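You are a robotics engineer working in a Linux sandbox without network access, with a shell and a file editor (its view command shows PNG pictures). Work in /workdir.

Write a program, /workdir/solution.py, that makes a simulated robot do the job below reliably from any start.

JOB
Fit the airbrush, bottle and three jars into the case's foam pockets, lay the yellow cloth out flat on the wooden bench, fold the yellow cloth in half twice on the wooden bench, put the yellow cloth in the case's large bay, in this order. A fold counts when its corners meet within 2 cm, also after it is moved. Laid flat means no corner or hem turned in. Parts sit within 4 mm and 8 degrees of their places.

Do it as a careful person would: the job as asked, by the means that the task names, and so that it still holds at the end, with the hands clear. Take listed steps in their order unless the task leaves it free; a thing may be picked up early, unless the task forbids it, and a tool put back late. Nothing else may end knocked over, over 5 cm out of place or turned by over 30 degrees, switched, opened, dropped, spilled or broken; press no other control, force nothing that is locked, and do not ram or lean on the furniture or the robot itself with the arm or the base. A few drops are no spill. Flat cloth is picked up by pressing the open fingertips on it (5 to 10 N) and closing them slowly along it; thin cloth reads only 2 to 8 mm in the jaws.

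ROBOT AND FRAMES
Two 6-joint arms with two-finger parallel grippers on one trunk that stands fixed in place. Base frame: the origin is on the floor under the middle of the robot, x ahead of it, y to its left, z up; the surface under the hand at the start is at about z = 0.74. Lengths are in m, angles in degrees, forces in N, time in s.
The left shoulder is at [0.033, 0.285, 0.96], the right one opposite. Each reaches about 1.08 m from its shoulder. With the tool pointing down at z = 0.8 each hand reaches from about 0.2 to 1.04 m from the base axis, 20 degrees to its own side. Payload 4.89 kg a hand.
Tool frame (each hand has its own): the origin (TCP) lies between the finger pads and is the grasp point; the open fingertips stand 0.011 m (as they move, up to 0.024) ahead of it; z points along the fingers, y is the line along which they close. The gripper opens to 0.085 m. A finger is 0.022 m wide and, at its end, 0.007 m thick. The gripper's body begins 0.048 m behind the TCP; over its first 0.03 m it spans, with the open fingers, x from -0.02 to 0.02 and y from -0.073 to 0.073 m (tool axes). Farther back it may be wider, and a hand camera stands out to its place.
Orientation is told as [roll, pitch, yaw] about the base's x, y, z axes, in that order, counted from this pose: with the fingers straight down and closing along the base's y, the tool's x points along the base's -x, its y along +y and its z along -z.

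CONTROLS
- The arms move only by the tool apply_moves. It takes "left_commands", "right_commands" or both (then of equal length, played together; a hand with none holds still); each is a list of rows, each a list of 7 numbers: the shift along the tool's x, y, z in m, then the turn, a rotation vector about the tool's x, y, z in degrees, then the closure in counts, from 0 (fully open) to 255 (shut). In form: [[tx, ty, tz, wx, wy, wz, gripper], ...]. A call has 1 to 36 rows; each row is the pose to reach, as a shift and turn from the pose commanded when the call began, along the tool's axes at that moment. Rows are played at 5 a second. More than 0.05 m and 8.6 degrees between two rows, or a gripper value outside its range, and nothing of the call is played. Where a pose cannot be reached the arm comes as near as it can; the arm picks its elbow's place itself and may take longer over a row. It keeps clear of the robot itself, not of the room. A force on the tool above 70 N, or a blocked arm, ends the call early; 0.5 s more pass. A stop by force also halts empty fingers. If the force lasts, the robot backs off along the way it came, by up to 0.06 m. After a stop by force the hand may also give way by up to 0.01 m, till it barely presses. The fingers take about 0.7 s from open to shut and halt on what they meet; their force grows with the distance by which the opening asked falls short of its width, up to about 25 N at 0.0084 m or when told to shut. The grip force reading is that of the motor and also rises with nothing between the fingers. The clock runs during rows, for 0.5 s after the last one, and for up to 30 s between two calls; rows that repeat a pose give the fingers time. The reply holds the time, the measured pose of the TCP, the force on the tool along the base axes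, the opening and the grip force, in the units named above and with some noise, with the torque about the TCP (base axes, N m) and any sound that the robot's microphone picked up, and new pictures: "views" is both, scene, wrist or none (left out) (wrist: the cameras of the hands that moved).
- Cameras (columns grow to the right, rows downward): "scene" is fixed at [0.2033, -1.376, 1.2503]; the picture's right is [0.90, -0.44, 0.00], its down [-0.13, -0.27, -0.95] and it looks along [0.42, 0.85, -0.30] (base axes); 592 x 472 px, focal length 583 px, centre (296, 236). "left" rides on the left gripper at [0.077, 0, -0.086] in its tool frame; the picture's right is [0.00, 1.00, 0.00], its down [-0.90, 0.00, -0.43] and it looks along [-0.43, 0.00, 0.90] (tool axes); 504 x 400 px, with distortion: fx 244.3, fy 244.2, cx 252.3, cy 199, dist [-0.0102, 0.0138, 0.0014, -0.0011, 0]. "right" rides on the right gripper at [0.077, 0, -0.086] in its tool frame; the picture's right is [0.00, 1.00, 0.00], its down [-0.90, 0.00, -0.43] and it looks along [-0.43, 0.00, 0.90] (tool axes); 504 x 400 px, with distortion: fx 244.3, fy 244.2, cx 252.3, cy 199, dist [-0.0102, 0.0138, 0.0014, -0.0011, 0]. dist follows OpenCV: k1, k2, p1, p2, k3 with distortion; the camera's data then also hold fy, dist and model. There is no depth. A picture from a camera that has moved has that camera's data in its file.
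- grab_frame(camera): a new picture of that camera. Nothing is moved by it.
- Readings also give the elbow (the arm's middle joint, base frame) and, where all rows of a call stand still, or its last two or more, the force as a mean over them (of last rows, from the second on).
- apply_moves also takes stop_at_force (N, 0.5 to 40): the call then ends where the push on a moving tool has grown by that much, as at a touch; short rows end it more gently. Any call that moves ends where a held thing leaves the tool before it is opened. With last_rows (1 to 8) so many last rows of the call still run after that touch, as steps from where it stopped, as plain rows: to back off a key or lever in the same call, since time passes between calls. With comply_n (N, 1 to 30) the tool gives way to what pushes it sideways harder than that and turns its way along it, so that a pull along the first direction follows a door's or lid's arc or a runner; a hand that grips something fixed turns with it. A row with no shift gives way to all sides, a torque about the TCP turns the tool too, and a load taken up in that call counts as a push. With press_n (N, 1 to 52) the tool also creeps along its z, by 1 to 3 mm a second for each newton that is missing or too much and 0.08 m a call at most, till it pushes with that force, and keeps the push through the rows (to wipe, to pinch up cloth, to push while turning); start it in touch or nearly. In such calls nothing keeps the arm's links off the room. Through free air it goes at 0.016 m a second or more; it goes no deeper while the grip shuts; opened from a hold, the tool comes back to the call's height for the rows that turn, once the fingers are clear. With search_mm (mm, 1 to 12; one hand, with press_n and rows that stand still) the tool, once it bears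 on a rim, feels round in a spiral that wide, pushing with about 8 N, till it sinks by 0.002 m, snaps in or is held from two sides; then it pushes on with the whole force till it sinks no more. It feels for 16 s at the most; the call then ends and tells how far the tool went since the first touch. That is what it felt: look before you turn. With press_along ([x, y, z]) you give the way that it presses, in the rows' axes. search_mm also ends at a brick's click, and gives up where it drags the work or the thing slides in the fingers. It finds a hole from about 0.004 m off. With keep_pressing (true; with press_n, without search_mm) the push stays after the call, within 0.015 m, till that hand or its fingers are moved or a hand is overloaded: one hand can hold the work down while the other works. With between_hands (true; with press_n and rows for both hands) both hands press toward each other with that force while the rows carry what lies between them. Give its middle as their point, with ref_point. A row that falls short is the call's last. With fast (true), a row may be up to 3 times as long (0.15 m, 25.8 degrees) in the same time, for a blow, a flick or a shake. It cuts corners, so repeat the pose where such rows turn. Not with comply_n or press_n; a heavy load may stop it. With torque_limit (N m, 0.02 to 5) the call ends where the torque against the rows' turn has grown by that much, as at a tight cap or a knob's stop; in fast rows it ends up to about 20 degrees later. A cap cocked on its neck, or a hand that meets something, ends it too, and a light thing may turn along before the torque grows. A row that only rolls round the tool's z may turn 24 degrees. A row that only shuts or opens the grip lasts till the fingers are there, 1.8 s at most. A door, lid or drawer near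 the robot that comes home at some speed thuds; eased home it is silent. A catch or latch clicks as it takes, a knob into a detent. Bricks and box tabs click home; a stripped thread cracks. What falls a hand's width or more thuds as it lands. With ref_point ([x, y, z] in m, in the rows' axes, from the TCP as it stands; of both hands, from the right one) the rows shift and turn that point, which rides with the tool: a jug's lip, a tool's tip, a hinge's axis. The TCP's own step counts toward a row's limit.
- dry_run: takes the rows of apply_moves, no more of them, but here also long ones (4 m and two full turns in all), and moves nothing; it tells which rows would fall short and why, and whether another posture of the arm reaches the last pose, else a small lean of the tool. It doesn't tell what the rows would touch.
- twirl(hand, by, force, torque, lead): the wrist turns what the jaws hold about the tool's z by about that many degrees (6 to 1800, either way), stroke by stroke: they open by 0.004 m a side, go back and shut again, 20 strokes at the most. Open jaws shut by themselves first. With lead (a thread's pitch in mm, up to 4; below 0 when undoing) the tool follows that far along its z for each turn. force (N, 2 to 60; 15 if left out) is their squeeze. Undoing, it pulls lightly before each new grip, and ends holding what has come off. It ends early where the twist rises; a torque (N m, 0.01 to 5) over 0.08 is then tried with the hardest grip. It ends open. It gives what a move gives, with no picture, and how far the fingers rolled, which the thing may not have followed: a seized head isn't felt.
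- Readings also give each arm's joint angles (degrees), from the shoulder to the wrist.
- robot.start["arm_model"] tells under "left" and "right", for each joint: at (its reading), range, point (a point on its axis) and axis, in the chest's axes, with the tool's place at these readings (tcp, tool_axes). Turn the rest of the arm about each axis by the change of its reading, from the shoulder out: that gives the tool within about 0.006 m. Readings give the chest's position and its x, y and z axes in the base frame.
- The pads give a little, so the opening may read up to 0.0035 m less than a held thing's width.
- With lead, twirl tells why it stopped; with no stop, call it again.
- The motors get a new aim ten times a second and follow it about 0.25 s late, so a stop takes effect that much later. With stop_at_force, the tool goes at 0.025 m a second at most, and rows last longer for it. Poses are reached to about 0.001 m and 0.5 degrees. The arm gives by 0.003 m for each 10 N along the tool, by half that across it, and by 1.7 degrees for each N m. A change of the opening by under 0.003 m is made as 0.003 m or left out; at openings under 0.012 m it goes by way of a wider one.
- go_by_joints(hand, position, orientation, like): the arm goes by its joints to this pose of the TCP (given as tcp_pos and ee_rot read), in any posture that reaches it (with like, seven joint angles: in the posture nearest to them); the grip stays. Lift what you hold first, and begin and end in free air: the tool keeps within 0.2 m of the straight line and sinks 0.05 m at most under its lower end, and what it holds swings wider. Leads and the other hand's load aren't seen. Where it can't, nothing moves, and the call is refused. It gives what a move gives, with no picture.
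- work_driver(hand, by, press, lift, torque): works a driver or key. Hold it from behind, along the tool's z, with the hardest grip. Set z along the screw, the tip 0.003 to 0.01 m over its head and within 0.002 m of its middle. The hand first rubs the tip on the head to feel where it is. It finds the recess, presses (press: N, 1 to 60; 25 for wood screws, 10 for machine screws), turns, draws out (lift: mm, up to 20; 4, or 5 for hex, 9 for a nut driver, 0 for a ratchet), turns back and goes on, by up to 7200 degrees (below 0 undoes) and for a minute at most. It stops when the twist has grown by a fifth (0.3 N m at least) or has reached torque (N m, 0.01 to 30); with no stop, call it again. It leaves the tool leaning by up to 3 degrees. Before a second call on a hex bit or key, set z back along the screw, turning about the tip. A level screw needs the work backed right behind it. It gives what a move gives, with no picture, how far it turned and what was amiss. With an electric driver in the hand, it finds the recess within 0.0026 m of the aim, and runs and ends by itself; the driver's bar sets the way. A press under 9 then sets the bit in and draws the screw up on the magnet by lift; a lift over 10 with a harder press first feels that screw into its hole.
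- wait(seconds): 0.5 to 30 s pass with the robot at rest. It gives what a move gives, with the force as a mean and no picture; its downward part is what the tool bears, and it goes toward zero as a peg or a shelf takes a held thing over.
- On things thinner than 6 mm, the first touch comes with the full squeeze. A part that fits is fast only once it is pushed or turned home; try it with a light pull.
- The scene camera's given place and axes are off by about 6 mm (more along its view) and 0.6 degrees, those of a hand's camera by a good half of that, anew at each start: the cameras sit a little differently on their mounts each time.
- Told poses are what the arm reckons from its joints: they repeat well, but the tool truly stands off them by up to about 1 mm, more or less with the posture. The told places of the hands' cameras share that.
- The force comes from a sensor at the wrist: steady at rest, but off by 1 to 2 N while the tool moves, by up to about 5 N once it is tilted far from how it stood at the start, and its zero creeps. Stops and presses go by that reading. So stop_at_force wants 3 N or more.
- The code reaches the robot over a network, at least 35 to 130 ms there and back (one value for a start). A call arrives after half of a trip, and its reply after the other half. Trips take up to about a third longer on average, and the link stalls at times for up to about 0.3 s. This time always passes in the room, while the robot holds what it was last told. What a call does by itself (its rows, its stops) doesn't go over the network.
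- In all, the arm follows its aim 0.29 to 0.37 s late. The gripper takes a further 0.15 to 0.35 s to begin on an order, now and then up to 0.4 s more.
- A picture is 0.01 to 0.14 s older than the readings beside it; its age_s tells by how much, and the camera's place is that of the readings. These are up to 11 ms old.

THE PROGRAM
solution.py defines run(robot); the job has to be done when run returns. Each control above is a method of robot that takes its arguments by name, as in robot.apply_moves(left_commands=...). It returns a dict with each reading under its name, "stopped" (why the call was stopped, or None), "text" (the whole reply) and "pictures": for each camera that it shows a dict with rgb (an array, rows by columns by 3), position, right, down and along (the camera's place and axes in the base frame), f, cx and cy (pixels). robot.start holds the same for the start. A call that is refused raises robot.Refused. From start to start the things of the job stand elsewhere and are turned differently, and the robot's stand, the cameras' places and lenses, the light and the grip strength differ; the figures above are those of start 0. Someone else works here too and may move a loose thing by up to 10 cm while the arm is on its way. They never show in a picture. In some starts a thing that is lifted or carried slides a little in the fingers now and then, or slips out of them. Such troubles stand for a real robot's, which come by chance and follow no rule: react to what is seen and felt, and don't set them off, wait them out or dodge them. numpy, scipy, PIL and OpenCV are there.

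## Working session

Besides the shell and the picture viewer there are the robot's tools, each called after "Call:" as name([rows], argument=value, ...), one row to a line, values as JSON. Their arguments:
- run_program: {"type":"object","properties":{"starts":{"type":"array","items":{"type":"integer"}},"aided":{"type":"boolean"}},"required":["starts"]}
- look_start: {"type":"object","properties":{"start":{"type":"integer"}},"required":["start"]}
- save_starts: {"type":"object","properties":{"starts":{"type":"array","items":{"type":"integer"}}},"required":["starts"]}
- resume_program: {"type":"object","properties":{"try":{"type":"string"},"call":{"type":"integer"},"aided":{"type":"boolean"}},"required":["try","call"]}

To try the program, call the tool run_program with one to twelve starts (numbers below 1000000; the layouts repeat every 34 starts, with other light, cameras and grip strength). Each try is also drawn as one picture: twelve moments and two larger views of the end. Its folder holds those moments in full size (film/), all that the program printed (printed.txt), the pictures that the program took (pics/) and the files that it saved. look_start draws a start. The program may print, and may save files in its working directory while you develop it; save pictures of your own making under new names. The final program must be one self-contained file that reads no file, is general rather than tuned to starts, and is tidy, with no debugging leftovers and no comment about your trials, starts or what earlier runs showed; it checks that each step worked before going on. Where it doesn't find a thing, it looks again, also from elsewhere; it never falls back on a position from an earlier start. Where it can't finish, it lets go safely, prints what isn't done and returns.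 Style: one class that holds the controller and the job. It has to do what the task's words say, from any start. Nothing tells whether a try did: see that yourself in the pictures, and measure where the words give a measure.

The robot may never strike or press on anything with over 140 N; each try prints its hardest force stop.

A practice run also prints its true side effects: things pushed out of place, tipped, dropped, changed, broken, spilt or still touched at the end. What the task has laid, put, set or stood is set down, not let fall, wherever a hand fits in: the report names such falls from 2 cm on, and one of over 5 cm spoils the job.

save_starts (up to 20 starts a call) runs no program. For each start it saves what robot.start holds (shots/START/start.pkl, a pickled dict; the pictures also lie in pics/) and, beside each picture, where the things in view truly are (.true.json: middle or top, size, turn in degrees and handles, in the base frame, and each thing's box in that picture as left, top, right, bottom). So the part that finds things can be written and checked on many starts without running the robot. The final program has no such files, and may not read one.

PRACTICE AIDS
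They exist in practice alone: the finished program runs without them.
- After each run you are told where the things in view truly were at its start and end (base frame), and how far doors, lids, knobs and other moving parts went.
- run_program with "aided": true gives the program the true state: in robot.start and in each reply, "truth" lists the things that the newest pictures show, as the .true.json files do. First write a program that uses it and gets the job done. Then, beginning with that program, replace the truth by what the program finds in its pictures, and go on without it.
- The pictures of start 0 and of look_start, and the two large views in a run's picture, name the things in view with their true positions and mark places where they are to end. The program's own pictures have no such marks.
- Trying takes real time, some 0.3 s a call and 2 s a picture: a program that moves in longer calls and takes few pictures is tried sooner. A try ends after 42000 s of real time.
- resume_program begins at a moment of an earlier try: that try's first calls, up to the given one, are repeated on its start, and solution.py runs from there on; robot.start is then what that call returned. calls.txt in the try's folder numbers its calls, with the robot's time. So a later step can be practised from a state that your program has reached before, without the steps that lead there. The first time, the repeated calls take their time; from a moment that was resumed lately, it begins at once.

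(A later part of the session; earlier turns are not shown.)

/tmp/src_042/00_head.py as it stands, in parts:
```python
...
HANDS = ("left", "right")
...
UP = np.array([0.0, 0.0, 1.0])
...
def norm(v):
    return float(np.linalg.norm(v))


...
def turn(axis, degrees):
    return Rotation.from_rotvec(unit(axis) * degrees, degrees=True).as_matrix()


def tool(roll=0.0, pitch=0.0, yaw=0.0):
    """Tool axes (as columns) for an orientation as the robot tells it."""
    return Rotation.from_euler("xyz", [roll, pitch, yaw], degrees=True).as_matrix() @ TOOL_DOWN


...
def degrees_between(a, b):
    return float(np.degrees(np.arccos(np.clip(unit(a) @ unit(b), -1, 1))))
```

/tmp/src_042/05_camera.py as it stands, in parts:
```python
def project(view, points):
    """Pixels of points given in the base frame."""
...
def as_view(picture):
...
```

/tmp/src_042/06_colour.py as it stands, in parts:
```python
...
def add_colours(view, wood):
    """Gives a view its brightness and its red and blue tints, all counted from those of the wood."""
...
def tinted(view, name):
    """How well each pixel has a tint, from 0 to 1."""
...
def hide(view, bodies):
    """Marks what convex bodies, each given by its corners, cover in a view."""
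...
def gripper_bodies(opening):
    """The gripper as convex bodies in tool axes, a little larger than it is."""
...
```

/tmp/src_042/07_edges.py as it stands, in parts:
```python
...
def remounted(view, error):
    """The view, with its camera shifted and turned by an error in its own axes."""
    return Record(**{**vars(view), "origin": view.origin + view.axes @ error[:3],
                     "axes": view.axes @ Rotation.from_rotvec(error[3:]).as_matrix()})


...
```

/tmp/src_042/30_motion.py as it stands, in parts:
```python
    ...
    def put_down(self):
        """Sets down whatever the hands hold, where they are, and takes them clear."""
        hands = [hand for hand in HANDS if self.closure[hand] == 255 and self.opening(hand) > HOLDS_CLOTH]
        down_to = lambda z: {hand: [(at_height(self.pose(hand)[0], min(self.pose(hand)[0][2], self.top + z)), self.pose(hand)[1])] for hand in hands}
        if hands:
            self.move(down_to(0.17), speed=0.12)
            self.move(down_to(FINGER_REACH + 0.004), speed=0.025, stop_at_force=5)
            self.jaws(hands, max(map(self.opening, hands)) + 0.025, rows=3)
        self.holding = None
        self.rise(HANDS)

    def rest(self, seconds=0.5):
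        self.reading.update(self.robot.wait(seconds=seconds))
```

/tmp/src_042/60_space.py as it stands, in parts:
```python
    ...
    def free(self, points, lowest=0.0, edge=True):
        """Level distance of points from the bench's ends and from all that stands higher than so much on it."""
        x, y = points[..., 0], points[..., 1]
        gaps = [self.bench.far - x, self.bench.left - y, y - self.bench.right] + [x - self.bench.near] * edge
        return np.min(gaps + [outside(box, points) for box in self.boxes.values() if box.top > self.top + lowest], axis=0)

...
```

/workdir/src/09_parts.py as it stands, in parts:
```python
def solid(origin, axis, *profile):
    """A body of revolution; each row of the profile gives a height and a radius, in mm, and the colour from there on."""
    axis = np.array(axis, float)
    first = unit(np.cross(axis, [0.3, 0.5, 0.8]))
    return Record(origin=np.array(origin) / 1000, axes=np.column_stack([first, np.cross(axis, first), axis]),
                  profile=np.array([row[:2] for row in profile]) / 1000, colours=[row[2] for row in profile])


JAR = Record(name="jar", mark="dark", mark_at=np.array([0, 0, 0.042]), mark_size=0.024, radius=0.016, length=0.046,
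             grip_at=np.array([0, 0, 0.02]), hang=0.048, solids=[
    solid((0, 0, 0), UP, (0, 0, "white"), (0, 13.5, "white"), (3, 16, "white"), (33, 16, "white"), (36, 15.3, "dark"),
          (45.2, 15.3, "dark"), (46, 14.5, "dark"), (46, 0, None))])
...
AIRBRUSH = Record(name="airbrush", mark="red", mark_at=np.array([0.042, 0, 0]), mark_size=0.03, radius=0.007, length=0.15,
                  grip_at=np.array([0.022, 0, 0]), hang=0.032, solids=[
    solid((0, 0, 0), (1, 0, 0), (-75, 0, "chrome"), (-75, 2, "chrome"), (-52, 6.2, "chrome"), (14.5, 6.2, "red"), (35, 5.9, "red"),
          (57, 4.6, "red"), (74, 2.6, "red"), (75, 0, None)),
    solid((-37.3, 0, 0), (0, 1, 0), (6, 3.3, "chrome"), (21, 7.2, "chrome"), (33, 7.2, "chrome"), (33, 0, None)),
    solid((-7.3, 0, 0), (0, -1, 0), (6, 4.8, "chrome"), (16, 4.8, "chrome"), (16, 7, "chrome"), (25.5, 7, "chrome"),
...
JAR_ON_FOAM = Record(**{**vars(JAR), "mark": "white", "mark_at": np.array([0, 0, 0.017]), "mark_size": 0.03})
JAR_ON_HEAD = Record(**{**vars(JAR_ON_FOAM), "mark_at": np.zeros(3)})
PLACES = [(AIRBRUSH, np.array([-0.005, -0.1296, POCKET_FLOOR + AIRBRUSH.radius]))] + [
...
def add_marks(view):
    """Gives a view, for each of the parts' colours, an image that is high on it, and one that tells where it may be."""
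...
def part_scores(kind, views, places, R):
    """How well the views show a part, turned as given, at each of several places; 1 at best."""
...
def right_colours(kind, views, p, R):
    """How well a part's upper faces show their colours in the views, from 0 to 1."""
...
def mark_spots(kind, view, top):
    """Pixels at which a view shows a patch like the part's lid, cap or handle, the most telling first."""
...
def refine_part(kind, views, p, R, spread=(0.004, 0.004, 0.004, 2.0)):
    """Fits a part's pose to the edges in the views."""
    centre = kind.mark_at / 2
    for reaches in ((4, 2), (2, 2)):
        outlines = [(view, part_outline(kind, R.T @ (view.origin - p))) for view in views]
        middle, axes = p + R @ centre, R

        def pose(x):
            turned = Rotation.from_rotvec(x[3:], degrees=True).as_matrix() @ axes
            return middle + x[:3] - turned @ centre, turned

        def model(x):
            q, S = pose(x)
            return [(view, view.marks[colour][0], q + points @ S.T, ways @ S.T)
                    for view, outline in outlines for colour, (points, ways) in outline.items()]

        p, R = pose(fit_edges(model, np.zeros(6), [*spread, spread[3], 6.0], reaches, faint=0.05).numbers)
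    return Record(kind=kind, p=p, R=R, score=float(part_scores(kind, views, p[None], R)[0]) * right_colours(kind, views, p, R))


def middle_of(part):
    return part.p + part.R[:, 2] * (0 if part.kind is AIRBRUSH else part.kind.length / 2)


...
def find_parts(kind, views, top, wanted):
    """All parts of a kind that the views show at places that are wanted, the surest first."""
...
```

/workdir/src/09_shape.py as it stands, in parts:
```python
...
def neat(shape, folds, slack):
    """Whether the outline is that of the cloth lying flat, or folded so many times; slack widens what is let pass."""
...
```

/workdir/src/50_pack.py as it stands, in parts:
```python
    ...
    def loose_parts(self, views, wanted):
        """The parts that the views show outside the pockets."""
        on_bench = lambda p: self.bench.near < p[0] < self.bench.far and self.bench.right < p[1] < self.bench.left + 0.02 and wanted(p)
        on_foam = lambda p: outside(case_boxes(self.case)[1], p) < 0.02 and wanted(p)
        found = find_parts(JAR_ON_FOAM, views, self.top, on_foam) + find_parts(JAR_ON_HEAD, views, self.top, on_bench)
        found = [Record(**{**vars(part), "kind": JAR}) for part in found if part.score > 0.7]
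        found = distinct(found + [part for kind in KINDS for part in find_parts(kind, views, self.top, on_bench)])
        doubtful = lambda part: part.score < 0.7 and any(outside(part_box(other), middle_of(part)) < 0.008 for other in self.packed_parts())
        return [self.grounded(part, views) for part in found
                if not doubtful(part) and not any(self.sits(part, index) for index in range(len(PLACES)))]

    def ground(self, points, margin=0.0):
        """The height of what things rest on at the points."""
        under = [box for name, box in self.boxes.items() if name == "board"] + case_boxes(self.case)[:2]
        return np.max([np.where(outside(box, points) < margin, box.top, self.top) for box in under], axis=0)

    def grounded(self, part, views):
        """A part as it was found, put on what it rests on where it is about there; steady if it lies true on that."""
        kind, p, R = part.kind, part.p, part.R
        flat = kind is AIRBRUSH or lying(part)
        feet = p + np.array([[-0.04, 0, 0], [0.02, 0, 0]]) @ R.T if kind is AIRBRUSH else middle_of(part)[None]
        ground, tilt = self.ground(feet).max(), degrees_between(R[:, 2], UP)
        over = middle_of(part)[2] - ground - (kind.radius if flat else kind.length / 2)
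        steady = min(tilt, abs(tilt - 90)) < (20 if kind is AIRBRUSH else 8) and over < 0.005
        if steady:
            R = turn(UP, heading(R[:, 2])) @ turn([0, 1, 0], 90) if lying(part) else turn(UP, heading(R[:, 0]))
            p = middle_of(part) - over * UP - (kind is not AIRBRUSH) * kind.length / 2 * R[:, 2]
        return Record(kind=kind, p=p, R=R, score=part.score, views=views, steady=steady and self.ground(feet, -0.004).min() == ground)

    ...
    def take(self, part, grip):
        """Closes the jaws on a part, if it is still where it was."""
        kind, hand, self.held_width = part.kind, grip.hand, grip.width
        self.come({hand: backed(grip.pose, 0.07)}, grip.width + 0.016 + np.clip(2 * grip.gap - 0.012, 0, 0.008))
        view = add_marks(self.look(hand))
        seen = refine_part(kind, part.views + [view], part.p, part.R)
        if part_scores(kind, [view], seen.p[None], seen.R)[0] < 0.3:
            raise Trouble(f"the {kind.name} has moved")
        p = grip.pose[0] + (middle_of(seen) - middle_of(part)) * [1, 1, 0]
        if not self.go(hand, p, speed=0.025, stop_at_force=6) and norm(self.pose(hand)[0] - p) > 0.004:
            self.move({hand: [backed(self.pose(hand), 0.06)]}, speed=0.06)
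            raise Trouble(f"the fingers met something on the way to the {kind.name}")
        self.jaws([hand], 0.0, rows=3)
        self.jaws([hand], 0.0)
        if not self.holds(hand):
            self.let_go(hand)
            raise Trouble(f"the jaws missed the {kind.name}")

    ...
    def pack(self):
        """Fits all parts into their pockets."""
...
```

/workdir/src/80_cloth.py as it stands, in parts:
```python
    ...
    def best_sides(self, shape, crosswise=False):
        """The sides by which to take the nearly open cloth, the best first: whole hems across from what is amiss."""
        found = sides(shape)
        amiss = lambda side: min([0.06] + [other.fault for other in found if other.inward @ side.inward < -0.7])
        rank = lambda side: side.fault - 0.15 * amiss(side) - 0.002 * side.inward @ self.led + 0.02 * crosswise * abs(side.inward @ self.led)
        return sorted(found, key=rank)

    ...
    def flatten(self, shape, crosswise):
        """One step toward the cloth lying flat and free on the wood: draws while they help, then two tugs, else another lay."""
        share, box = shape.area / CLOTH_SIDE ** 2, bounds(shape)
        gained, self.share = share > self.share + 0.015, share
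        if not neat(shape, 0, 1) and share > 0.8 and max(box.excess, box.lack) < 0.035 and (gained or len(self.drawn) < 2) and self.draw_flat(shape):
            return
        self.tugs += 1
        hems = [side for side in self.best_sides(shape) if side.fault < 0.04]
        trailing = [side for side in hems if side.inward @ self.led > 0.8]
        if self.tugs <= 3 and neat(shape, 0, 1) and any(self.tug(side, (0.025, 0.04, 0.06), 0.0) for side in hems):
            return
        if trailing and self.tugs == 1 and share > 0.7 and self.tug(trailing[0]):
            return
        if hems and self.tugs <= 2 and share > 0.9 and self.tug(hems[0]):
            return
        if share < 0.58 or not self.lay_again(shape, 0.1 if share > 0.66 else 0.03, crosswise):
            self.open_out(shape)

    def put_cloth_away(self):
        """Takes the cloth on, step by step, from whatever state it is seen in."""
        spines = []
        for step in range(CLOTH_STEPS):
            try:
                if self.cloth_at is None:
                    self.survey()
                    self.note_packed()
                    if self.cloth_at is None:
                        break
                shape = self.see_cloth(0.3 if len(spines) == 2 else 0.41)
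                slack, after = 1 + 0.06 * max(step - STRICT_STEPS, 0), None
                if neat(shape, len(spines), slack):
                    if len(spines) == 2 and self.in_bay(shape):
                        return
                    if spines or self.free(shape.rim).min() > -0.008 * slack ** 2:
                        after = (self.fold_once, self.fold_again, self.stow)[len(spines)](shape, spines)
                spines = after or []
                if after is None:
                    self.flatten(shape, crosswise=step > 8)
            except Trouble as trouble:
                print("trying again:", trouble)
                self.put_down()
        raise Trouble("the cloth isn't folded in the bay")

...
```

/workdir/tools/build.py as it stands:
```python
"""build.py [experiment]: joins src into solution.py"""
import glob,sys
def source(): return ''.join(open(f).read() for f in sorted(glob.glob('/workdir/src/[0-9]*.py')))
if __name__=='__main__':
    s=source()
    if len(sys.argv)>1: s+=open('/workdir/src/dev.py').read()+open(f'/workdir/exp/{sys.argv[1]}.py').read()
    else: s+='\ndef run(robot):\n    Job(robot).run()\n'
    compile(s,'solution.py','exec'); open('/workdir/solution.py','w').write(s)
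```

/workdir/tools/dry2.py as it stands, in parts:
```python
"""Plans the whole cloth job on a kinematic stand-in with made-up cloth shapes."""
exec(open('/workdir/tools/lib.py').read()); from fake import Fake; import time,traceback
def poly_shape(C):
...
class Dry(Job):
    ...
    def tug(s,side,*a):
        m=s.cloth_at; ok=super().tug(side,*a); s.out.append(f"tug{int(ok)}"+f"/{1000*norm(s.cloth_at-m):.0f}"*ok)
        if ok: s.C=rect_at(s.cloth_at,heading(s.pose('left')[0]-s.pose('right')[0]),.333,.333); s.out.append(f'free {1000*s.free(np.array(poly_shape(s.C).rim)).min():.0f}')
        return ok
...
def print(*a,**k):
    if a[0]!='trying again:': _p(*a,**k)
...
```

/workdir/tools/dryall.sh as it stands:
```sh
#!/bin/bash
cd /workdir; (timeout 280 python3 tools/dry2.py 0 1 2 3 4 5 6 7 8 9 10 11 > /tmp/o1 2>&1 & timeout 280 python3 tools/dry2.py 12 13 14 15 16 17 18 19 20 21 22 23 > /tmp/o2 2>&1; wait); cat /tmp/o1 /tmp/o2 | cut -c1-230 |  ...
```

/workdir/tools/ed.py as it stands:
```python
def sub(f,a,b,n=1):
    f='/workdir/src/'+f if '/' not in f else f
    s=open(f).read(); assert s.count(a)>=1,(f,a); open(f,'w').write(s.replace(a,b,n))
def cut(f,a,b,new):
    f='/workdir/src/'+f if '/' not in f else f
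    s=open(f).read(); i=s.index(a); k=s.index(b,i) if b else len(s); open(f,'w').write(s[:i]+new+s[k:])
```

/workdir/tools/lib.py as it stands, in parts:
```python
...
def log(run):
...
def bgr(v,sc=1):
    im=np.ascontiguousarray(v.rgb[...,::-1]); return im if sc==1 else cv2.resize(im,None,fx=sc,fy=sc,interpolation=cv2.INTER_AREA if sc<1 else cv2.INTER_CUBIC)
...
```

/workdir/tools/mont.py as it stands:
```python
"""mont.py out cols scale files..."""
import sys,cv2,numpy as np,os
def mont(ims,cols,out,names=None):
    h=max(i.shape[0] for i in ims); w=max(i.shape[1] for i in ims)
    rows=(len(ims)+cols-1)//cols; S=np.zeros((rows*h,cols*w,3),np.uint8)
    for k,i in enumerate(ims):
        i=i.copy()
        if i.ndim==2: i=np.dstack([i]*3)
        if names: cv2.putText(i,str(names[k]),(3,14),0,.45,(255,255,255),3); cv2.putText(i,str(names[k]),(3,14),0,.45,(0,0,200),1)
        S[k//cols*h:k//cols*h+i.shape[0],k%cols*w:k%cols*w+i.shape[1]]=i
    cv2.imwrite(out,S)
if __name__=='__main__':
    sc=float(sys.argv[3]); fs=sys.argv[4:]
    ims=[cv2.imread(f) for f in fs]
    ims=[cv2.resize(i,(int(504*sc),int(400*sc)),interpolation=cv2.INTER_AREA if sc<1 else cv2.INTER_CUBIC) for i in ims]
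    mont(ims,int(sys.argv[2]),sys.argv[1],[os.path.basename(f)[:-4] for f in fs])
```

```bash
cd /workdir && (TWIN=1 AGAIN=1 ROT=8 bash tools/dryall.sh | sed 's/| pat//g; s/| free/f/g' | cut -c1-210); sed -n '340,352p' runs/025_start42/calls.txt | cut -c1-150; grep -n -E "\[34[0-9] " runs/025_start42/dev.txt | cut -c1-200; cat > exp/r5.py <<'EOF'

def experiment(j):
    f = open('/workdir/runs/025_start42/log2.pkl', 'rb')
    for _ in range(30):
        e = pickle.load(f)
        if e['wood'] is not None: j.wood[e['cam']] = e['wood']; j.mount[e['cam']] = e['mount']
    j.limit = 900
    j.pack(); print('packed', round(time.time() - j.t0))
EOF
python3 tools/build.py r5
```

```text
0 281 cpu 8 open2:10/10 41 | spre2:-180/-68L 14 | tug0 | spre2:-180/-8L 20 | draw1 f 7 | fold2:-90/-8 8  | turn -180  | stow ('r', 69, 0) []
1 318 cpu 9 Pb | Pc | open2:150/-30 43 | spre2:0/88 14 | tug0 | spre2:0/-8 14 | draw1 f 10 | fold2:-90/-8 20  | turn 0  | stow ('l', -85, 0) [('move/take_tip/find_diagonal', -0.004)]
2 286 cpu 8 open2:0/0 63 | spre2:-180/-58 16 | tug0 | spre2:-180/-8 16 | draw1 f 6 | fold2:-90/-8 15  | turn 0  | stow ('l', -86, -180) []
3 374 cpu 12 Pb | open2:20/20 46 | spre2:170/-88L 18 | tug0 | open2:20/20 46 | spre2:170/-88L 18 | draw1 f -5 | fold2:-90/2 13  | turn 0  | stow ('r', 76, -180) []
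4 280 cpu 9 open2:-10/-10 43 | spre2:-180/-48L 32 | tug0 | spre2:-180/-8L 32 | draw1 f 7 | fold2:-90/-8 20  | turn 0  | stow ('r', 86, -180) []
5 311 cpu 8 Pb | Pc | open2:-180/0 42 | spre2:-10/48 17 | tug0 | spre2:-10/-8 23 | draw1 f 16 | fold2:-90/2 13  | turn -180  | stow ('r', -65, -180) []
6 298 cpu 8 open2:0/0 41 | spre2:-180/-58L -22 | tug0 | spre2:-180/-8L -11 | draw1 f -20 | tug1/66 f 11 | fold2:-90/-4 12  | turn -180  | stow ('r', 87, 0) []
7 299 cpu 8 Pb | open2:-180/0L 42 | spre2:0/58 18 | tug0 | spre2:0/-8 23 | draw1 f 5 | fold2:-90/-8 12  | turn -180  | stow ('r', 85, 0) []
8 311 cpu 9 Pb | Pc | open2:-10/-10 44 | spre2:-180/-48L -2 | tug0 | spre2:-180/-8 -4 | draw1 f -8 | fold2:-90/-8 8  | turn 0  | stow ('l', -79, 0) [('move/take_tip/find_diagonal', 0.001)]
  !! TimeoutError('too long') ['flatten', 'open_out', 'find_diagonal', 'level_hands', 'move', 'play']
9 744 cpu 30 Pb | Pc | open2:150/-30 48 | spre2:0/88 11 | tug0 | open2:150/-30 48 | spre2:0/88 11 | draw1 f -11 | tug0 | tug0 | tug0 | tug0 | tug0 | tug0 | open2:150/-30 48 | spre2:0/88 11 | draw1 f -11 | tug0 
10 313 cpu 8 Pb | open2:0/0 40 | spre2:170/-68L -24 | tug0 | spre2:170/-8L -18 | draw1 f -19 | tug1/67 f 14 | fold2:-90/10 14  | turn -180  | stow ('r', 78, 0) []
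11 294 cpu 9 Pb | open2:20/20 40 | spre2:-180/38L 1 | tug0 | spre2:-180/-8L 1 | draw1 f -4 | fold2:-90/-8 10  | turn 0  | stow ('r', -75, -180) []
12 284 cpu 9 open2:0/0 53 | spre2:-180/-58L 3 | tug0 | spre2:-180/-8L 6 | draw1 f 23 | fold2:90/-8 15  | turn -180  | stow ('r', -68, 0) []
13 283 cpu 8 open2:0/0 55 | spre2:170/-68L 26 | tug0 | spre2:170/-8L 32 | draw1 f 17 | fold2:-90/2 14  | turn -180  | stow ('r', -16, -180) []
14 272 cpu 8 Pb | open2:-180/0 43 | spre2:0/58 18 | tug1/74 f -16 | tug0 | tug1/36 f 14 | fold2:-90/0 14  | turn -180  | stow ('r', -71, -180) []
15 243 cpu 7 open2:-10/-10 52 | spre2:-180/-48L 44 | tug1/69 f 14 | fold2:-90/-8 17  | turn 0  | stow ('r', 3, -180) []
16 311 cpu 8 Pb | open2:0/0 40 | spre2:170/-68L -24 | tug0 | spre2:-180/2L -18 | draw1 f -33 | tug1/67 f 17 | fold2:-90/0 9  | turn -180  | stow ('r', 87, 0) []
17 282 cpu 8 open2:-10/-10 41 | spre2:-180/-48L 27 | tug0 | spre2:-180/-8L 27 | draw1 f 13 | fold2:-90/-8 9  | turn 0  | stow ('r', -75, -180) []
18 298 cpu 8 Pb | open2:-180/0 44 | spre2:0/58 12 | tug0 | spre2:10/2 24 | draw1 f 8 | fold2:-90/-18 10  | turn 0  | stow ('r', -82, -180) [('hurry/travel/come/touch_down', -1.0)]
19 242 cpu 9 open2:-180/0 41 | spre2:0/58 27 | tug1/109 f 19 | fold2:90/-4 28  | turn -180  | stow ('r', 83, -180) []
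20 295 cpu 8 Pb | open2:-180/0 42 | spre2:0/58 18 | tug0 | spre2:0/-8 18 | draw1 f 0 | fold2:-90/-8 15  | turn -180  | stow ('r', -77, -180) []
21 336 cpu 9 Pb | Pc | open2:-10/-10 40 | spre2:170/-58L -6 | tug0 | spre2:170/-8L -1 | draw1 f -12 | tug0 | tug0 | tug0 | tug1/62 f 2 | fold2:-90/-2 11  | turn 0  | stow ('l', -80, 0) []
22 246 cpu 7 open2:-10/-10 52 | spre2:170/-58L 20 | tug1/110 f 13 | fold2:-90/2 10  | turn -180  | stow ('r', 81, 0) []
23 296 cpu 10 Pb | open2:-80/-80 45 | spre2:-180/22 18 | tug0 | spre2:-180/-8L 21 | draw1 f -0 | fold2:-90/-8 9  | turn -180  | stow ('r', 88, 0) []
340 560.3 s apply_moves
341 561.1 s apply_moves
342 562.7 s apply_moves
343 563.8 s apply_moves
344 567.6 s apply_moves
345 569.5 s apply_moves
346 571.2 s apply_moves
347 573.7 s apply_moves
348 574.8 s wait
349 574.8 s grab_frame
350 575.9 s wait
351 576.0 s grab_frame
352 577.8 s apply_moves
313:   [340 560/1154] l [0.5415, 0.2305, 0.7677] [-0.1, 44.8, -86.3] w=0.0312 F=[-0.1, 0.2, 0.6] jaws take lee 0.042 
314:   [341 561/1156] l [0.5415, 0.2305, 0.7677] [-0.1, 44.8, -86.3] w=0.0312 F=[0.0, 0.0, 0.1] jaws take lee 0.042 
316:   [342 563/1161] l [0.545, 0.222, 0.8772] [5.7, 44.7, -78.1] w=0.0092 F=[-0.9, 0.9, -0.4] move bring lee 0.057 stopped in row 6 (left hand): the held thing left the tool; the comman
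318:   [343 564/1166] l [0.5451, 0.2219, 0.8769] [5.8, 44.7, -78.1] w=0.0 F=[-1.0, 0.9, -0.7] move put_down lee 0.148 
319:   [344 568/1174] l [0.5456, 0.2216, 0.8108] [5.7, 44.8, -78.1] w=0.0 F=[-0.3, 0.4, 0.9] move put_down lee 0.039 stopped in row 16 (left hand): the force on the tool changed by as muc
320:   [345 570/1185] l [0.5451, 0.2217, 0.8116] [5.8, 44.9, -78.1] w=0.0249 F=[0.1, 0.5, 2.5] jaws put_down lee 0.082 
321:   [346 571/1189] l [0.5445, 0.2222, 0.889] [5.8, 44.8, -78.1] w=0.0253 F=[-0.6, 0.2, -0.7] move rise lee 0.095 
322:   [347 574/1192] l [0.4001, 0.3597, 1.0704] [-0.1, 0.0, 0.0] w=0.0851 F=[0.4, -0.6, 0.3] | r [0.3998, -0.1601, 1.0696] [-0.4, -0.2, 0.1] w=0.0851 F=[0.4, -0.1, -1.1] move hurry lee 0.116 
```

```bash
cd /workdir && cat > /tmp/e.py <<'EOF'
exec(open('/workdir/tools/ed.py').read())
f='80_cloth.py'
sub(f,'''        if self.tugs <= 3 and neat(shape, 0, 1) and any(self.tug(side, (0.025, 0.04, 0.06), 0.0) for side in hems):
            return
''','')
sub(f,"One step toward the cloth lying flat and free on the wood: draws","One step toward the cloth lying flat: draws")
sub(f,'''    def put_cloth_away(self):''','''    def slide_clear(self, shape):
        """Slides the flat cloth off the bench's edge or a thing that it lies on; False where it lies clear, or can't be slid."""
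        gap = self.free(shape.rim).min()
        if gap > -0.005 or self.tugs > 3:
            return False
        self.tugs += 1
        return any(self.tug(side, (0.025, 0.04, 0.06), least) for least in (0.0, gap + 0.007) for side in self.best_sides(shape))

    def put_cloth_away(self):''')
sub(f,'''                    if spines or self.free(shape.rim).min() > -0.008 * slack ** 2:''','''                    if not spines and self.slide_clear(shape):
                        continue
                    if spines or self.free(shape.rim).min() > -0.014 * slack ** 2:''')
sub('30_motion.py','''and takes them clear."""
        hands =''','''and takes them clear."""
        self.rest()
        hands =''')
EOF
python3 /tmp/e.py; grep -n "def wait" -A3 tools/fake.py; TWIN=1 ROT=8 timeout 250 python3 tools/dry2.py 3 8 9 21 | sed 's/| pat//g; s/| free/f/g' | cut -c1-230; python3 tools/build.py r5
```

```text
22:    def wait(s,seconds): s.r['clock']+=seconds; return dict(s.r)
23-    def grab_frame(s,camera): return dict(pictures=s.start['pictures'],truth=s.start['truth'],text='',stopped=None)
3 258 cpu 7 Pb | open2:20/20 46 | spre2:170/-88L 18 | draw1 f -5 | fold2:-90/2 13  | turn 0  | stow ('r', 76, -180) []
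8 273 cpu 8 Pb | Pc | open2:-10/-10 44 | spre2:-180/-48L -2 | draw1 f -11 | tug0 | tug0 | tug0 | tug0 | tug0 | tug0 | tug0 | tug0 | fold2:-90/-8 8  | turn 0  | stow ('l', -79, 0) [('move/take_tip/find_diagonal', 0.001)]
9 276 cpu 8 Pb | Pc | open2:150/-30 48 | spre2:0/88 11 | draw1 f -11 | tug0 | tug0 | tug0 | tug0 | tug0 | tug0 | tug0 | tug0 | fold2:-90/-8 14  | turn 0  | stow ('l', 89, -180) []
21 281 cpu 7 Pb | Pc | open2:-10/-10 40 | spre2:170/-58L -6 | draw1 f 2 | fold2:-90/2 11  | turn 0  | stow ('l', -80, 0) []
```

Call:
resume_program(try="025_start42", call=346, aided=true)

```text
start 42: the program ran to its end; ended at 949 s after 280 calls; force stops 0; side effects: none; picture: runs/043_start42/film.png
truly, at the start (base frame, m): airbrush case middle [0.465, -0.162, 0.755], turned 11.0 degrees; airbrush middle [0.329, 0.317, 0.753], turned -41.0 degrees; mixing jar middle [0.533, 0.529, 0.756], turned 179.0 degrees; mixing jar middle [0.442, 0.455, 0.771], turned -5.0 degrees; mixing jar middle [0.541, 0.237, 0.756], turned -176.0 degrees; cleaner bottle middle [0.56, 0.375, 0.79], turned 152.0 degrees; yellow cloth middle [0.478, 0.113, 0.765], its own corners [[0.434, 0.112, 0.741], [0.518, 0.043, 0.753], [0.49, 0.21, 0.772], [0.464, 0.224, 0.741]], 17% lying open; wooden bench top [0.645, 0.045, 0.74], turned -90.0 degrees; case's large bay top [0.453, -0.097, 0.744], turned 11.0 degrees; teal club t-shirt middle [0.747, 0.432, 0.784], its own corners (two of the hem, then the upper outer ends) [[0.653, 0.424, 0.743], [0.758, 0.452, 0.742], [0.666, 0.304, 0.752], [0.678, 0.492, 0.741]], the middle of its top edge [0.857, 0.401, 0.744], 12% lying open; airbrush board middle [0.452, 0.379, 0.744], turned -87.0 degrees
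truly, at the end (base frame, m): airbrush case middle [0.466, -0.162, 0.755], turned 11.0 degrees; airbrush middle [0.487, -0.289, 0.759], turned 10.0 degrees; mixing jar middle [0.447, -0.232, 0.775], turned 153.0 degrees; mixing jar middle [0.501, -0.223, 0.775], turned -23.0 degrees; mixing jar middle [0.528, 0.215, 0.763], turned -166.0 degrees; cleaner bottle middle [0.56, -0.212, 0.794], turned 148.0 degrees; yellow cloth middle [0.477, 0.113, 0.765], its own corners [[0.434, 0.112, 0.741], [0.518, 0.043, 0.753], [0.489, 0.209, 0.773], [0.464, 0.224, 0.741]], 16% lying open; wooden bench top [0.645, 0.045, 0.74], turned -90.0 degrees; case's large bay top [0.453, -0.097, 0.744], turned 11.0 degrees; teal club t-shirt middle [0.747, 0.432, 0.784], its own corners (two of the hem, then the upper outer ends) [[0.653, 0.424, 0.743], [0.758, 0.452, 0.742], [0.666, 0.304, 0.752], [0.678, 0.492, 0.741]], the middle of its top edge [0.857, 0.401, 0.744], 12% lying open; airbrush board middle [0.452, 0.379, 0.744], turned -87.0 degrees
ERR Trouble('not every part is in its pocket')
```

```bash
cd /workdir; grep -E "SEARCH|INSPECT|TAKE|TOOK|PRINT|LOWER|SITS|TIME" runs/043_start42/dev.txt | cut -c1-250; grep -E "look" runs/043_start42/dev.txt | head -12; cat tools/lib.py | head -40
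```

```text
SEARCH 0 ['jar 0.65 at [0.677 0.084 0.763] tilt 0 err [ 2.9 -0.1  0. ] true tilt 0']
INSPECT [0.677 0.084 0.763] ['jar 0.72 at [0.674 0.084 0.763] tilt 0 err [0.  0.2 0. ] true tilt 0']
TAKE jar 0.72 at [0.674 0.084 0.763] tilt 0 err [0.  0.2 0. ] true tilt 0 right slant 0 gap 0.075
TOOK 0.0317
LOWER -1.6 [0.3 0.1 0.4]
SITS 3 None
SEARCH 0 []
SEARCH 1 []
SEARCH 2 []
SEARCH 3 []
SEARCH 4 []
PRINT ERR Trouble('not every part is in its pocket')
TIME 541 {'apply_moves': 176, 'wait': 79, 'grab_frame': 53} cpu 235 pictures 106
  look 0 left sweep survey call 3
  look 1 right sweep survey call 5
  look 2 left sweep survey call 8
  look 3 right sweep survey call 10
  look 4 left sweep survey call 13
  look 5 right sweep survey call 15
  look 6 left close_up inspect call 19
  look 7 left close_up inspect call 22
  look 8 right take take call 27
  look 9 right bring fit_in call 33
  look 10 right close_up check_pockets call 42
  look 11 right close_up check_pockets call 45
import pickle,json,sys,glob,os
sys.path.insert(0,'/workdir/tools')
from mont import mont
import build
exec(build.source())
class Pic(dict):
    def __missing__(s,k):
        if k!='rgb': raise KeyError(k)
        return np.ascontiguousarray(cv2.imread(s['file'])[...,::-1])
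def log(run):
    d=f'/workdir/runs/{run}'
    if os.path.exists(d+'/log.pkl'): return woods(pickle.load(open(d+'/log.pkl','rb')))
    f=open(d+'/log2.pkl','rb'); L=[]
    try:
        while 1: L.append(pickle.load(f))
    except EOFError: pass
    files=sorted((x for x in glob.glob(d+'/pics/*.png') if not os.path.basename(x).startswith('000_')),key=lambda x:int(os.path.basename(x).split('_')[0]))
    if not glob.glob(d+'/pics/000_*'): files=files[len(files)-len(L):]
    for e,x in zip(L,files): e['pic']=Pic(e['pic'],file=x); assert e['cam'] in os.path.basename(x)
    L=L[:len(files)]
    W={e['cam']:e['wood'] for e in L if e['wood'] is not None}
    for e in L:
        if e['wood'] is None: e['wood']=W.get(e['cam'])
    return L
def bgr(v,sc=1):
    im=np.ascontiguousarray(v.rgb[...,::-1]); return im if sc==1 else cv2.resize(im,None,fx=sc,fy=sc,interpolation=cv2.INTER_AREA if sc<1 else cv2.INTER_CUBIC)
def true(e,name): return [o for o in (e['truth'] or []) if o['name']==name]
def corners_on(e,sc=1):
    v=as_view(e['pic']); im=bgr(v,sc); c=true(e,'yellow cloth')
    if c:
        for k,p in enumerate(project(v,c[0]['own_corners'])*sc):
            cv2.circle(im,tuple(map(int,p)),4,(0,0,255),1); cv2.putText(im,str(k),(int(p[0])+5,int(p[1])),0,.4,(255,0,0),1)
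    return im
def topview(e,mid,half=.22,res=.001,z=.742,mark=True):
    v=as_view(e['pic']); n=int(2*half/res); u=(np.arange(n)-n/2)*res
    P=np.stack(np.broadcast_arrays(mid[0]-u[:,None],mid[1]-u[None,:],z),-1); px=project(v,P).astype(np.float32)
    im=cv2.remap(bgr(v),px[...,0],px[...,1],cv2.INTER_CUBIC); c=true(e,'yellow cloth')
    if c and mark:
        for k,p in enumerate(c[0]['own_corners']):
            q=(int(n/2-(p[1]-mid[1])/res),int(n/2-(p[0]-mid[0])/res)); cv2.circle(im,q,3,(0,0,255),1); cv2.putText(im,f'{k}:{round((p[2]-.74)*1000)}',(q[0]+4,q[1]-3),0,.35,(255,0,0),1)
```

```bash
cd /workdir && rm -f v/a.png && cat > tools/t_head.py <<'EOF'
exec(open('/workdir/tools/lib.py').read())
L=log('043_start42'); P=np.array([.528,.215,.763]); ims=[]
def V(e): return add_marks(add_colours(remounted(as_view(e['pic']),e['mount']),e['wood']))
for k,e in enumerate(L[:44]):
    v=V(e); q=project(v,P)
    if 30<q[0]<474 and 30<q[1]<330 and (P-v.origin)@v.axes[:,2]>0:
        R=turn([0,1,0],180); p=P+.023*UP
        sp=mark_spots(JAR_ON_HEAD,v,.74); d=np.linalg.norm(sp-project(v,p),axis=1) if len(sp) else np.array([99])
        c=project(v,p).round().astype(int)
        print(k,e['cam'],'spot',d.argmin(),d.min().round(),len(sp),'score',part_scores(JAR_ON_HEAD,[v],p[None],R).round(2),'col',round(right_colours(JAR_ON_HEAD,[v],p,R),2),'light %.2f grey %.2f'%(v.light[c[1],c[0]],tinted(v,'grey')[c[1],c[0]]))
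        x,y=q.round().astype(int); im=cv2.resize(bgr(v)[y-30:y+30,x-30:x+30],None,fx=3,fy=3,interpolation=cv2.INTER_CUBIC); cv2.putText(im,str(k),(2,14),0,.5,(0,0,255),1); ims.append(im)
ims=ims[:12]; ims+=[np.zeros_like(ims[0])]*(-len(ims)%6)
cv2.imwrite('v/a.png',np.vstack([np.hstack(ims[k:k+6]) for k in range(0,len(ims),6)]))
EOF
timeout 200 python3 tools/t_head.py; cat src/06_colour.py
```

```text
0 left spot 0 1.0 39 score [0.6] col 1.0 light 1.41 grey 0.99
1 right spot 1 4.0 20 score [0.33] col 1.0 light 1.37 grey 1.00
2 left spot 0 3.0 41 score [0.59] col 1.0 light 1.47 grey 1.00
12 left spot 0 2.0 38 score [0.6] col 1.0 light 1.42 grey 1.00
13 right spot 1 2.0 22 score [0.34] col 1.0 light 1.39 grey 1.00
14 left spot 0 2.0 39 score [0.61] col 1.0 light 1.45 grey 1.00
18 left spot 0 2.0 40 score [0.61] col 1.0 light 1.41 grey 1.00
19 right spot 1 4.0 21 score [0.31] col 1.0 light 1.38 grey 1.00
20 left spot 0 3.0 37 score [0.58] col 1.0 light 1.46 grey 1.00
24 left spot 0 3.0 25 score [0.47] col 1.0 light 1.40 grey 1.00
25 right spot 0 2.0 18 score [0.31] col 1.0 light 1.45 grey 1.00
26 left spot 0 3.0 15 score [0.58] col 1.0 light 1.40 grey 1.00
28 left spot 0 3.0 25 score [0.53] col 1.0 light 1.42 grey 1.00
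29 right spot 0 9.0 13 score [0.31] col 1.0 light 1.41 grey 1.00
30 left spot 0 2.0 19 score [0.54] col 1.0 light 1.46 grey 1.00
33 right spot 3 26.0 12 score [0.12] col 1.0 light 1.38 grey 1.00
34 left spot 3 10.0 18 score [0.6] col 1.0 light 1.45 grey 1.00
40 left spot 0 2.0 38 score [0.58] col 1.0 light 1.41 grey 1.00
41 right spot 2 3.0 21 score [0.35] col 1.0 light 1.38 grey 1.00
42 left spot 0 2.0 37 score [0.59] col 1.0 light 1.46 grey 1.00
def tints(view):
    """A view's red and blue tints and its brightness."""
    soft = cv2.GaussianBlur(view.rgb.astype(np.float32), (0, 0), 0.8) + 2
    return np.log(soft[..., 0] / soft[..., 1]), np.log(soft[..., 2] / soft[..., 1]), soft[..., 1]


def wood_colour(views, top):
    """The commonest colour in the middle of the bench, as one camera's views show it."""
    points = np.mgrid[0.47:1.0:0.005, -0.35:0.52:0.005, top:top + 1].reshape(3, -1).T
    found = []
    for view in views:
        pixels = project(view, points)
        found.append(np.column_stack([sample(image, pixels[sample(view.seen, pixels) > 0.99]) for image in tints(view)]))
    found = np.vstack(found)
    found = found[found[:, 2] > 0.6 * np.percentile(found[:, 2], 85)]
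    like = lambda colour: (np.abs(found[:, :2] - colour[:2]) < [0.06, 0.1]).all(axis=1)
    return np.median(found[max(map(like, found[::1 + len(found) // 60]), key=np.sum)], axis=0)


def add_colours(view, wood):
    """Gives a view its brightness and its red and blue tints, all counted from those of the wood."""
    red, blue, light = tints(view)
    view.red, view.blue = red - wood[0], blue - wood[1]
    woody = tinted(view, "wood") > 0.7
    view.exposure = float(np.median(light[woody])) if woody.sum() > 5000 else wood[2]
    view.light = light / view.exposure
    return view


def tinted(view, name):
    """How well each pixel has a tint, from 0 to 1."""
    red, blue, red_spread, blue_spread = {
        "wood": (0, 0, 0.08, 0.15), "grey": (-0.14, 0.27, 0.12, 0.17), "blue": (-0.7, 0.73, 0.38, 0.32),
        "red": (1.3, 0.05, 0.75, 0.4), "orange": (0.48, -0.5, 0.27, 0.42), "case": (-0.3, 0.47, 0.16, 0.16),
        "teal": (-0.62, 0.3, 0.33, 0.15)}[name]
    return np.exp(-(((view.red - red) / red_spread) ** 2 + ((view.blue - blue) / blue_spread) ** 2) ** 2)


def hide(view, bodies):
    """Marks what convex bodies, each given by its corners, cover in a view."""
    cover = np.zeros(view.seen.shape, np.uint8)
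    for corners in bodies:
        if np.min((corners - view.origin) @ view.axes[:, 2]) > 0.01:
            cv2.fillConvexPoly(cover, cv2.convexHull(np.clip(project(view, corners), -3000, 3000).astype(np.int32)), 1)
    view.seen &= cover == 0


def gripper_bodies(opening):
    """The gripper as convex bodies in tool axes, a little larger than it is."""
    half, ahead = max(opening, 0) / 2, finger_reach(opening)
    block = lambda x, ys, zs: np.array(list(itertools.product((-x, x), ys, zs)))
    pad = block(0.0125, (half - 0.0015, half + 0.0145), (ahead - 0.04, ahead + 0.0015))
    link = np.vstack([block(0.021, (half + 0.002, half + 0.034), (ahead - 0.05, ahead - 0.042)), block(0.021, (0.004, 0.05), (-0.068,))])
    palm = np.vstack([block(0.013, (-0.016, 0.016), (-0.048,)), block(0.03, (-0.03, 0.03), (-0.066,))])
    return [palm] + [body * [1, side, 1] for body in (pad, link) for side in (1, -1)]


def finger_points(opening):
    """Points spread over the fingers and their links, in tool axes."""
    sections = [(0, 0.011, 0.007), (0.012, 0.011, 0.009), (0.025, 0.011, 0.013), (0.036, 0.011, 0.016), (0.046, 0.019, 0.03), (0.06, 0.019, 0.033)]
    return np.array([(x, side * (opening / 2 + y), finger_reach(opening) - back) for back, wide, thick in sections
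                     for x in (-wide, 0, wide) for y in (0, thick / 2, thick) for side in (1, -1)])


def disc(radius):
    return cv2.getStructuringElement(cv2.MORPH_ELLIPSE, (2 * radius + 1, 2 * radius + 1))


def opened(mask, radius):
    return cv2.morphologyEx(mask.astype(np.uint8), cv2.MORPH_OPEN, disc(radius)) > 0


def closed(mask, radius):
    return cv2.morphologyEx(mask.astype(np.uint8), cv2.MORPH_CLOSE, disc(radius)) > 0


def grown(mask, radius):
    return cv2.dilate(mask.astype(np.uint8), disc(radius)) > 0


def patches(mask, least):
    """The mask's connected patches of at least so many pixels, the largest first."""
    count, labels, stats, _ = cv2.connectedComponentsWithStats(mask.astype(np.uint8))
    order = sorted(range(1, count), key=lambda k: -stats[k, cv2.CC_STAT_AREA])
    return [labels == k for k in order if stats[k, cv2.CC_STAT_AREA] >= least]


def sample(image, pixels, outside=0.0):
    """The image's values at pixel positions of any shape."""
    pixels = np.asarray(pixels)
    return ndimage.map_coordinates(np.asarray(image, np.float32), [pixels[..., 1], pixels[..., 0]], order=1, cval=outside)


def yellow(view):
    """Mask of the yellow cloth."""
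    hue = (view.red > -0.2) & (view.red < 0.1 - 0.2 * view.blue) & (view.red < 0.26)
    sure = opened(hue & (view.blue < -0.45) & (view.light > 0.25), 2)
    likely = opened(hue & (view.blue < -0.24) & (view.light > 0.06), 1)
    mask = np.zeros_like(likely)
    for patch in patches(likely, 40):
        if (patch & sure).sum() > 0.1 * patch.sum():
            mask |= patch
    return ndimage.binary_fill_holes(closed(mask, 3))
```

View /workdir/v/a.png

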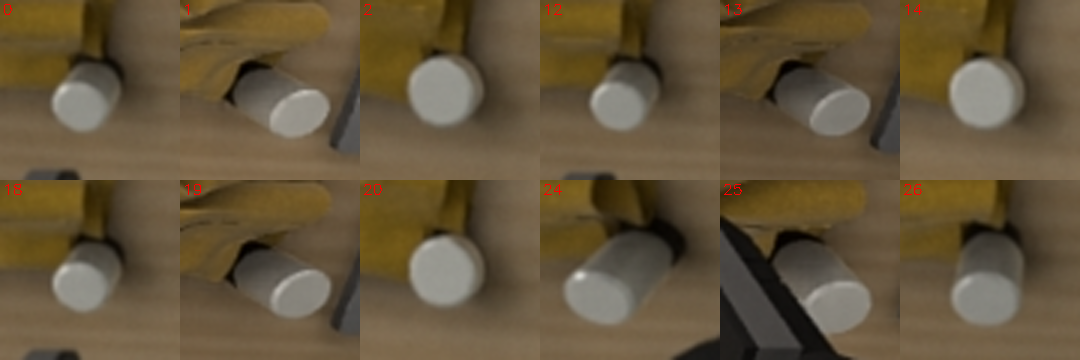

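```bash
cd /workdir && cat > /tmp/e.py <<'EOF'
exec(open('/workdir/tools/ed.py').read())
f='09_parts.py'
sub(f,'''JAR_ON_HEAD = Record(**{**vars(JAR_ON_FOAM), "mark_at": np.zeros(3)})''','''JAR_ON_HEAD = Record(**{**vars(JAR_ON_FOAM), "mark_at": np.zeros(3), "solids": [
    solid((0, 0, 0), UP, (0, 0, "white"), (0, 13.5, "white"), (2.5, 16, "chrome"), (36, 16, "dark"), (46, 15, "dark"), (46, 0, None))]})''')
sub(f,"return Record(kind=kind, p=p, R=R, score=float(","return Record(kind=kind, model=kind, p=p, R=R, score=float(")
f='50_pack.py'
sub(f,"return Record(kind=kind, p=p, R=R, score=part.score, views=views, steady=steady and self.ground(feet, -0.004).min() == ground)",
"return Record(**{**vars(part), \"p\": p, \"R\": R}, views=views, steady=steady and self.ground(feet, -0.004).min() == ground)")
sub(f,"seen = refine_part(kind, part.views + [view], part.p, part.R)\n        if part_scores(kind,","seen = refine_part(part.model, part.views + [view], part.p, part.R)\n        if part_scores(part.model,")
f='09_parts.py'
sub(f,"(0 if part.kind is AIRBRUSH else part.kind.length / 2)","(0 if part.kind is AIRBRUSH else part.kind.length / 2)")
EOF
python3 /tmp/e.py; cat > tools/t_head2.py <<'EOF'
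exec(open('/workdir/tools/lib.py').read()); import time
L=log('043_start42')
def V(e): return add_marks(add_colours(remounted(as_view(e['pic']),e['mount']),e['wood']))
def hidden(e):
    v=V(e)
    for h in HANDS:
        r=e['reading']; p,R=np.array(r[h+'_tcp_pos']),tool(*r[h+'_ee_rot']); hide(v,[p+b@R.T for b in gripper_bodies(r[h+'_gripper_width'])])
    del v.marks; return v
import builtins
_d=distinct
distinct=lambda parts:sorted(parts,key=lambda p:-p.score)
for ks in (range(0,6),range(24,40),(6,7),(10,11)):
    t=time.time(); F=find_parts(JAR_ON_HEAD,[hidden(L[k]) for k in ks],.74,lambda p:.25<p[0]<1.04 and -.55<p[1]<.66)
    print(ks,round(time.time()-t,1),[(round(f.score,2),middle_of(f).round(3).tolist(),round(degrees_between(f.R[:,2],UP))) for f in F[:4]])
EOF
timeout 250 python3 tools/t_head2.py
```

```text
range(0, 6) 3.0 [(0.73, [0.527, 0.215, 0.767], 178), (0.72, [0.527, 0.215, 0.767], 178), (0.43, [0.563, -0.217, 0.767], 178), (0.4, [0.562, -0.216, 0.77], 179)]
range(24, 40) 14.4 [(0.72, [0.528, 0.214, 0.764], 177), (0.68, [0.529, 0.214, 0.765], 177), (0.67, [0.528, 0.214, 0.763], 178), (0.64, [0.527, 0.214, 0.764], 178)]
(6, 7) 0.1 []
(10, 11) 0.4 [(0.46, [0.54, -0.216, 0.798], 179), (0.43, [0.555, -0.215, 0.786], 179), (0.14, [0.442, -0.28, 0.763], 177), (0.08, [0.462, -0.284, 0.761], 180)]
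```

```bash
cd /workdir && cat > /tmp/e.py <<'EOF'
exec(open('/workdir/tools/ed.py').read())
f='50_pack.py'
cut(f,"        found = find_parts(JAR_ON_FOAM","        found = distinct(found +",'''        found = [Record(**{**vars(part), "kind": JAR}) for model, where, least in ((JAR_ON_FOAM, on_foam, 0.7), (JAR_ON_HEAD, on_bench, 0.6))
                 for part in find_parts(model, views, self.top, where) if part.score > least]
''')
EOF
python3 /tmp/e.py; python3 tools/build.py r5; grep -n "Record(kind" src/[0-9]*.py | cut -c1-140
```

```text
src/09_parts.py:166:    return Record(kind=kind, model=kind, p=p, R=R, score=float(part_scores(kind, views, p[None], R)[0]) * right_colours(
src/50_pack.py:7:        return Record(kind=kind, p=p, R=R)
src/50_pack.py:235:        held = Record(kind=part.kind, p=goal[0] + self.pose(grip.hand)[0] - end[0], R=goal[1])
src/50_pack.py:244:        self.parts.append(Record(kind=part.kind, p=goal[0], R=goal[1], score=1.0))
src/50_pack.py:254:            if not self.check_case([view], [Record(kind=kind, p=p, R=R)]):
```

Call:
resume_program(try="025_start42", call=346, aided=true)

```text
start 42: the program ran to its end; ended at 780 s after 129 calls; force stops 0; side effects: none; picture: runs/044_start42/film.png
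truly, at the start (base frame, m): airbrush case middle [0.465, -0.162, 0.755], turned 11.0 degrees; airbrush middle [0.329, 0.317, 0.753], turned -41.0 degrees; mixing jar middle [0.533, 0.529, 0.756], turned 179.0 degrees; mixing jar middle [0.442, 0.455, 0.771], turned -5.0 degrees; mixing jar middle [0.541, 0.237, 0.756], turned -176.0 degrees; cleaner bottle middle [0.56, 0.375, 0.79], turned 152.0 degrees; yellow cloth middle [0.478, 0.113, 0.765], its own corners [[0.434, 0.112, 0.741], [0.518, 0.043, 0.753], [0.49, 0.21, 0.772], [0.464, 0.224, 0.741]], 17% lying open; wooden bench top [0.645, 0.045, 0.74], turned -90.0 degrees; case's large bay top [0.453, -0.097, 0.744], turned 11.0 degrees; teal club t-shirt middle [0.747, 0.432, 0.784], its own corners (two of the hem, then the upper outer ends) [[0.653, 0.424, 0.743], [0.758, 0.452, 0.742], [0.666, 0.304, 0.752], [0.678, 0.492, 0.741]], the middle of its top edge [0.857, 0.401, 0.744], 12% lying open; airbrush board middle [0.452, 0.379, 0.744], turned -87.0 degrees
truly, at the end (base frame, m): airbrush case middle [0.465, -0.162, 0.755], turned 11.0 degrees; airbrush middle [0.486, -0.289, 0.759], turned 10.0 degrees; mixing jar middle [0.392, -0.243, 0.775], turned 154.0 degrees; mixing jar middle [0.5, -0.223, 0.775], turned -23.0 degrees; mixing jar middle [0.445, -0.233, 0.775], turned -23.0 degrees; cleaner bottle middle [0.56, -0.212, 0.794], turned 148.0 degrees; yellow cloth middle [0.478, 0.113, 0.765], its own corners [[0.434, 0.112, 0.741], [0.518, 0.043, 0.753], [0.491, 0.209, 0.769], [0.464, 0.224, 0.741]], 17% lying open; wooden bench top [0.645, 0.045, 0.74], turned -90.0 degrees; case's large bay top [0.453, -0.097, 0.744], turned 11.0 degrees; airbrush board middle [0.452, 0.379, 0.744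], turned -87.0 degrees; teal club t-shirt middle [0.747, 0.432, 0.784], its own corners (two of the hem, then the upper outer ends) [[0.653, 0.424, 0.743], [0.758, 0.452, 0.742], [0.666, 0.304, 0.752], [0.678, 0.492, 0.741]], the middle of its top edge [0.857, 0.401, 0.744], 12% lying open
packed 206
```

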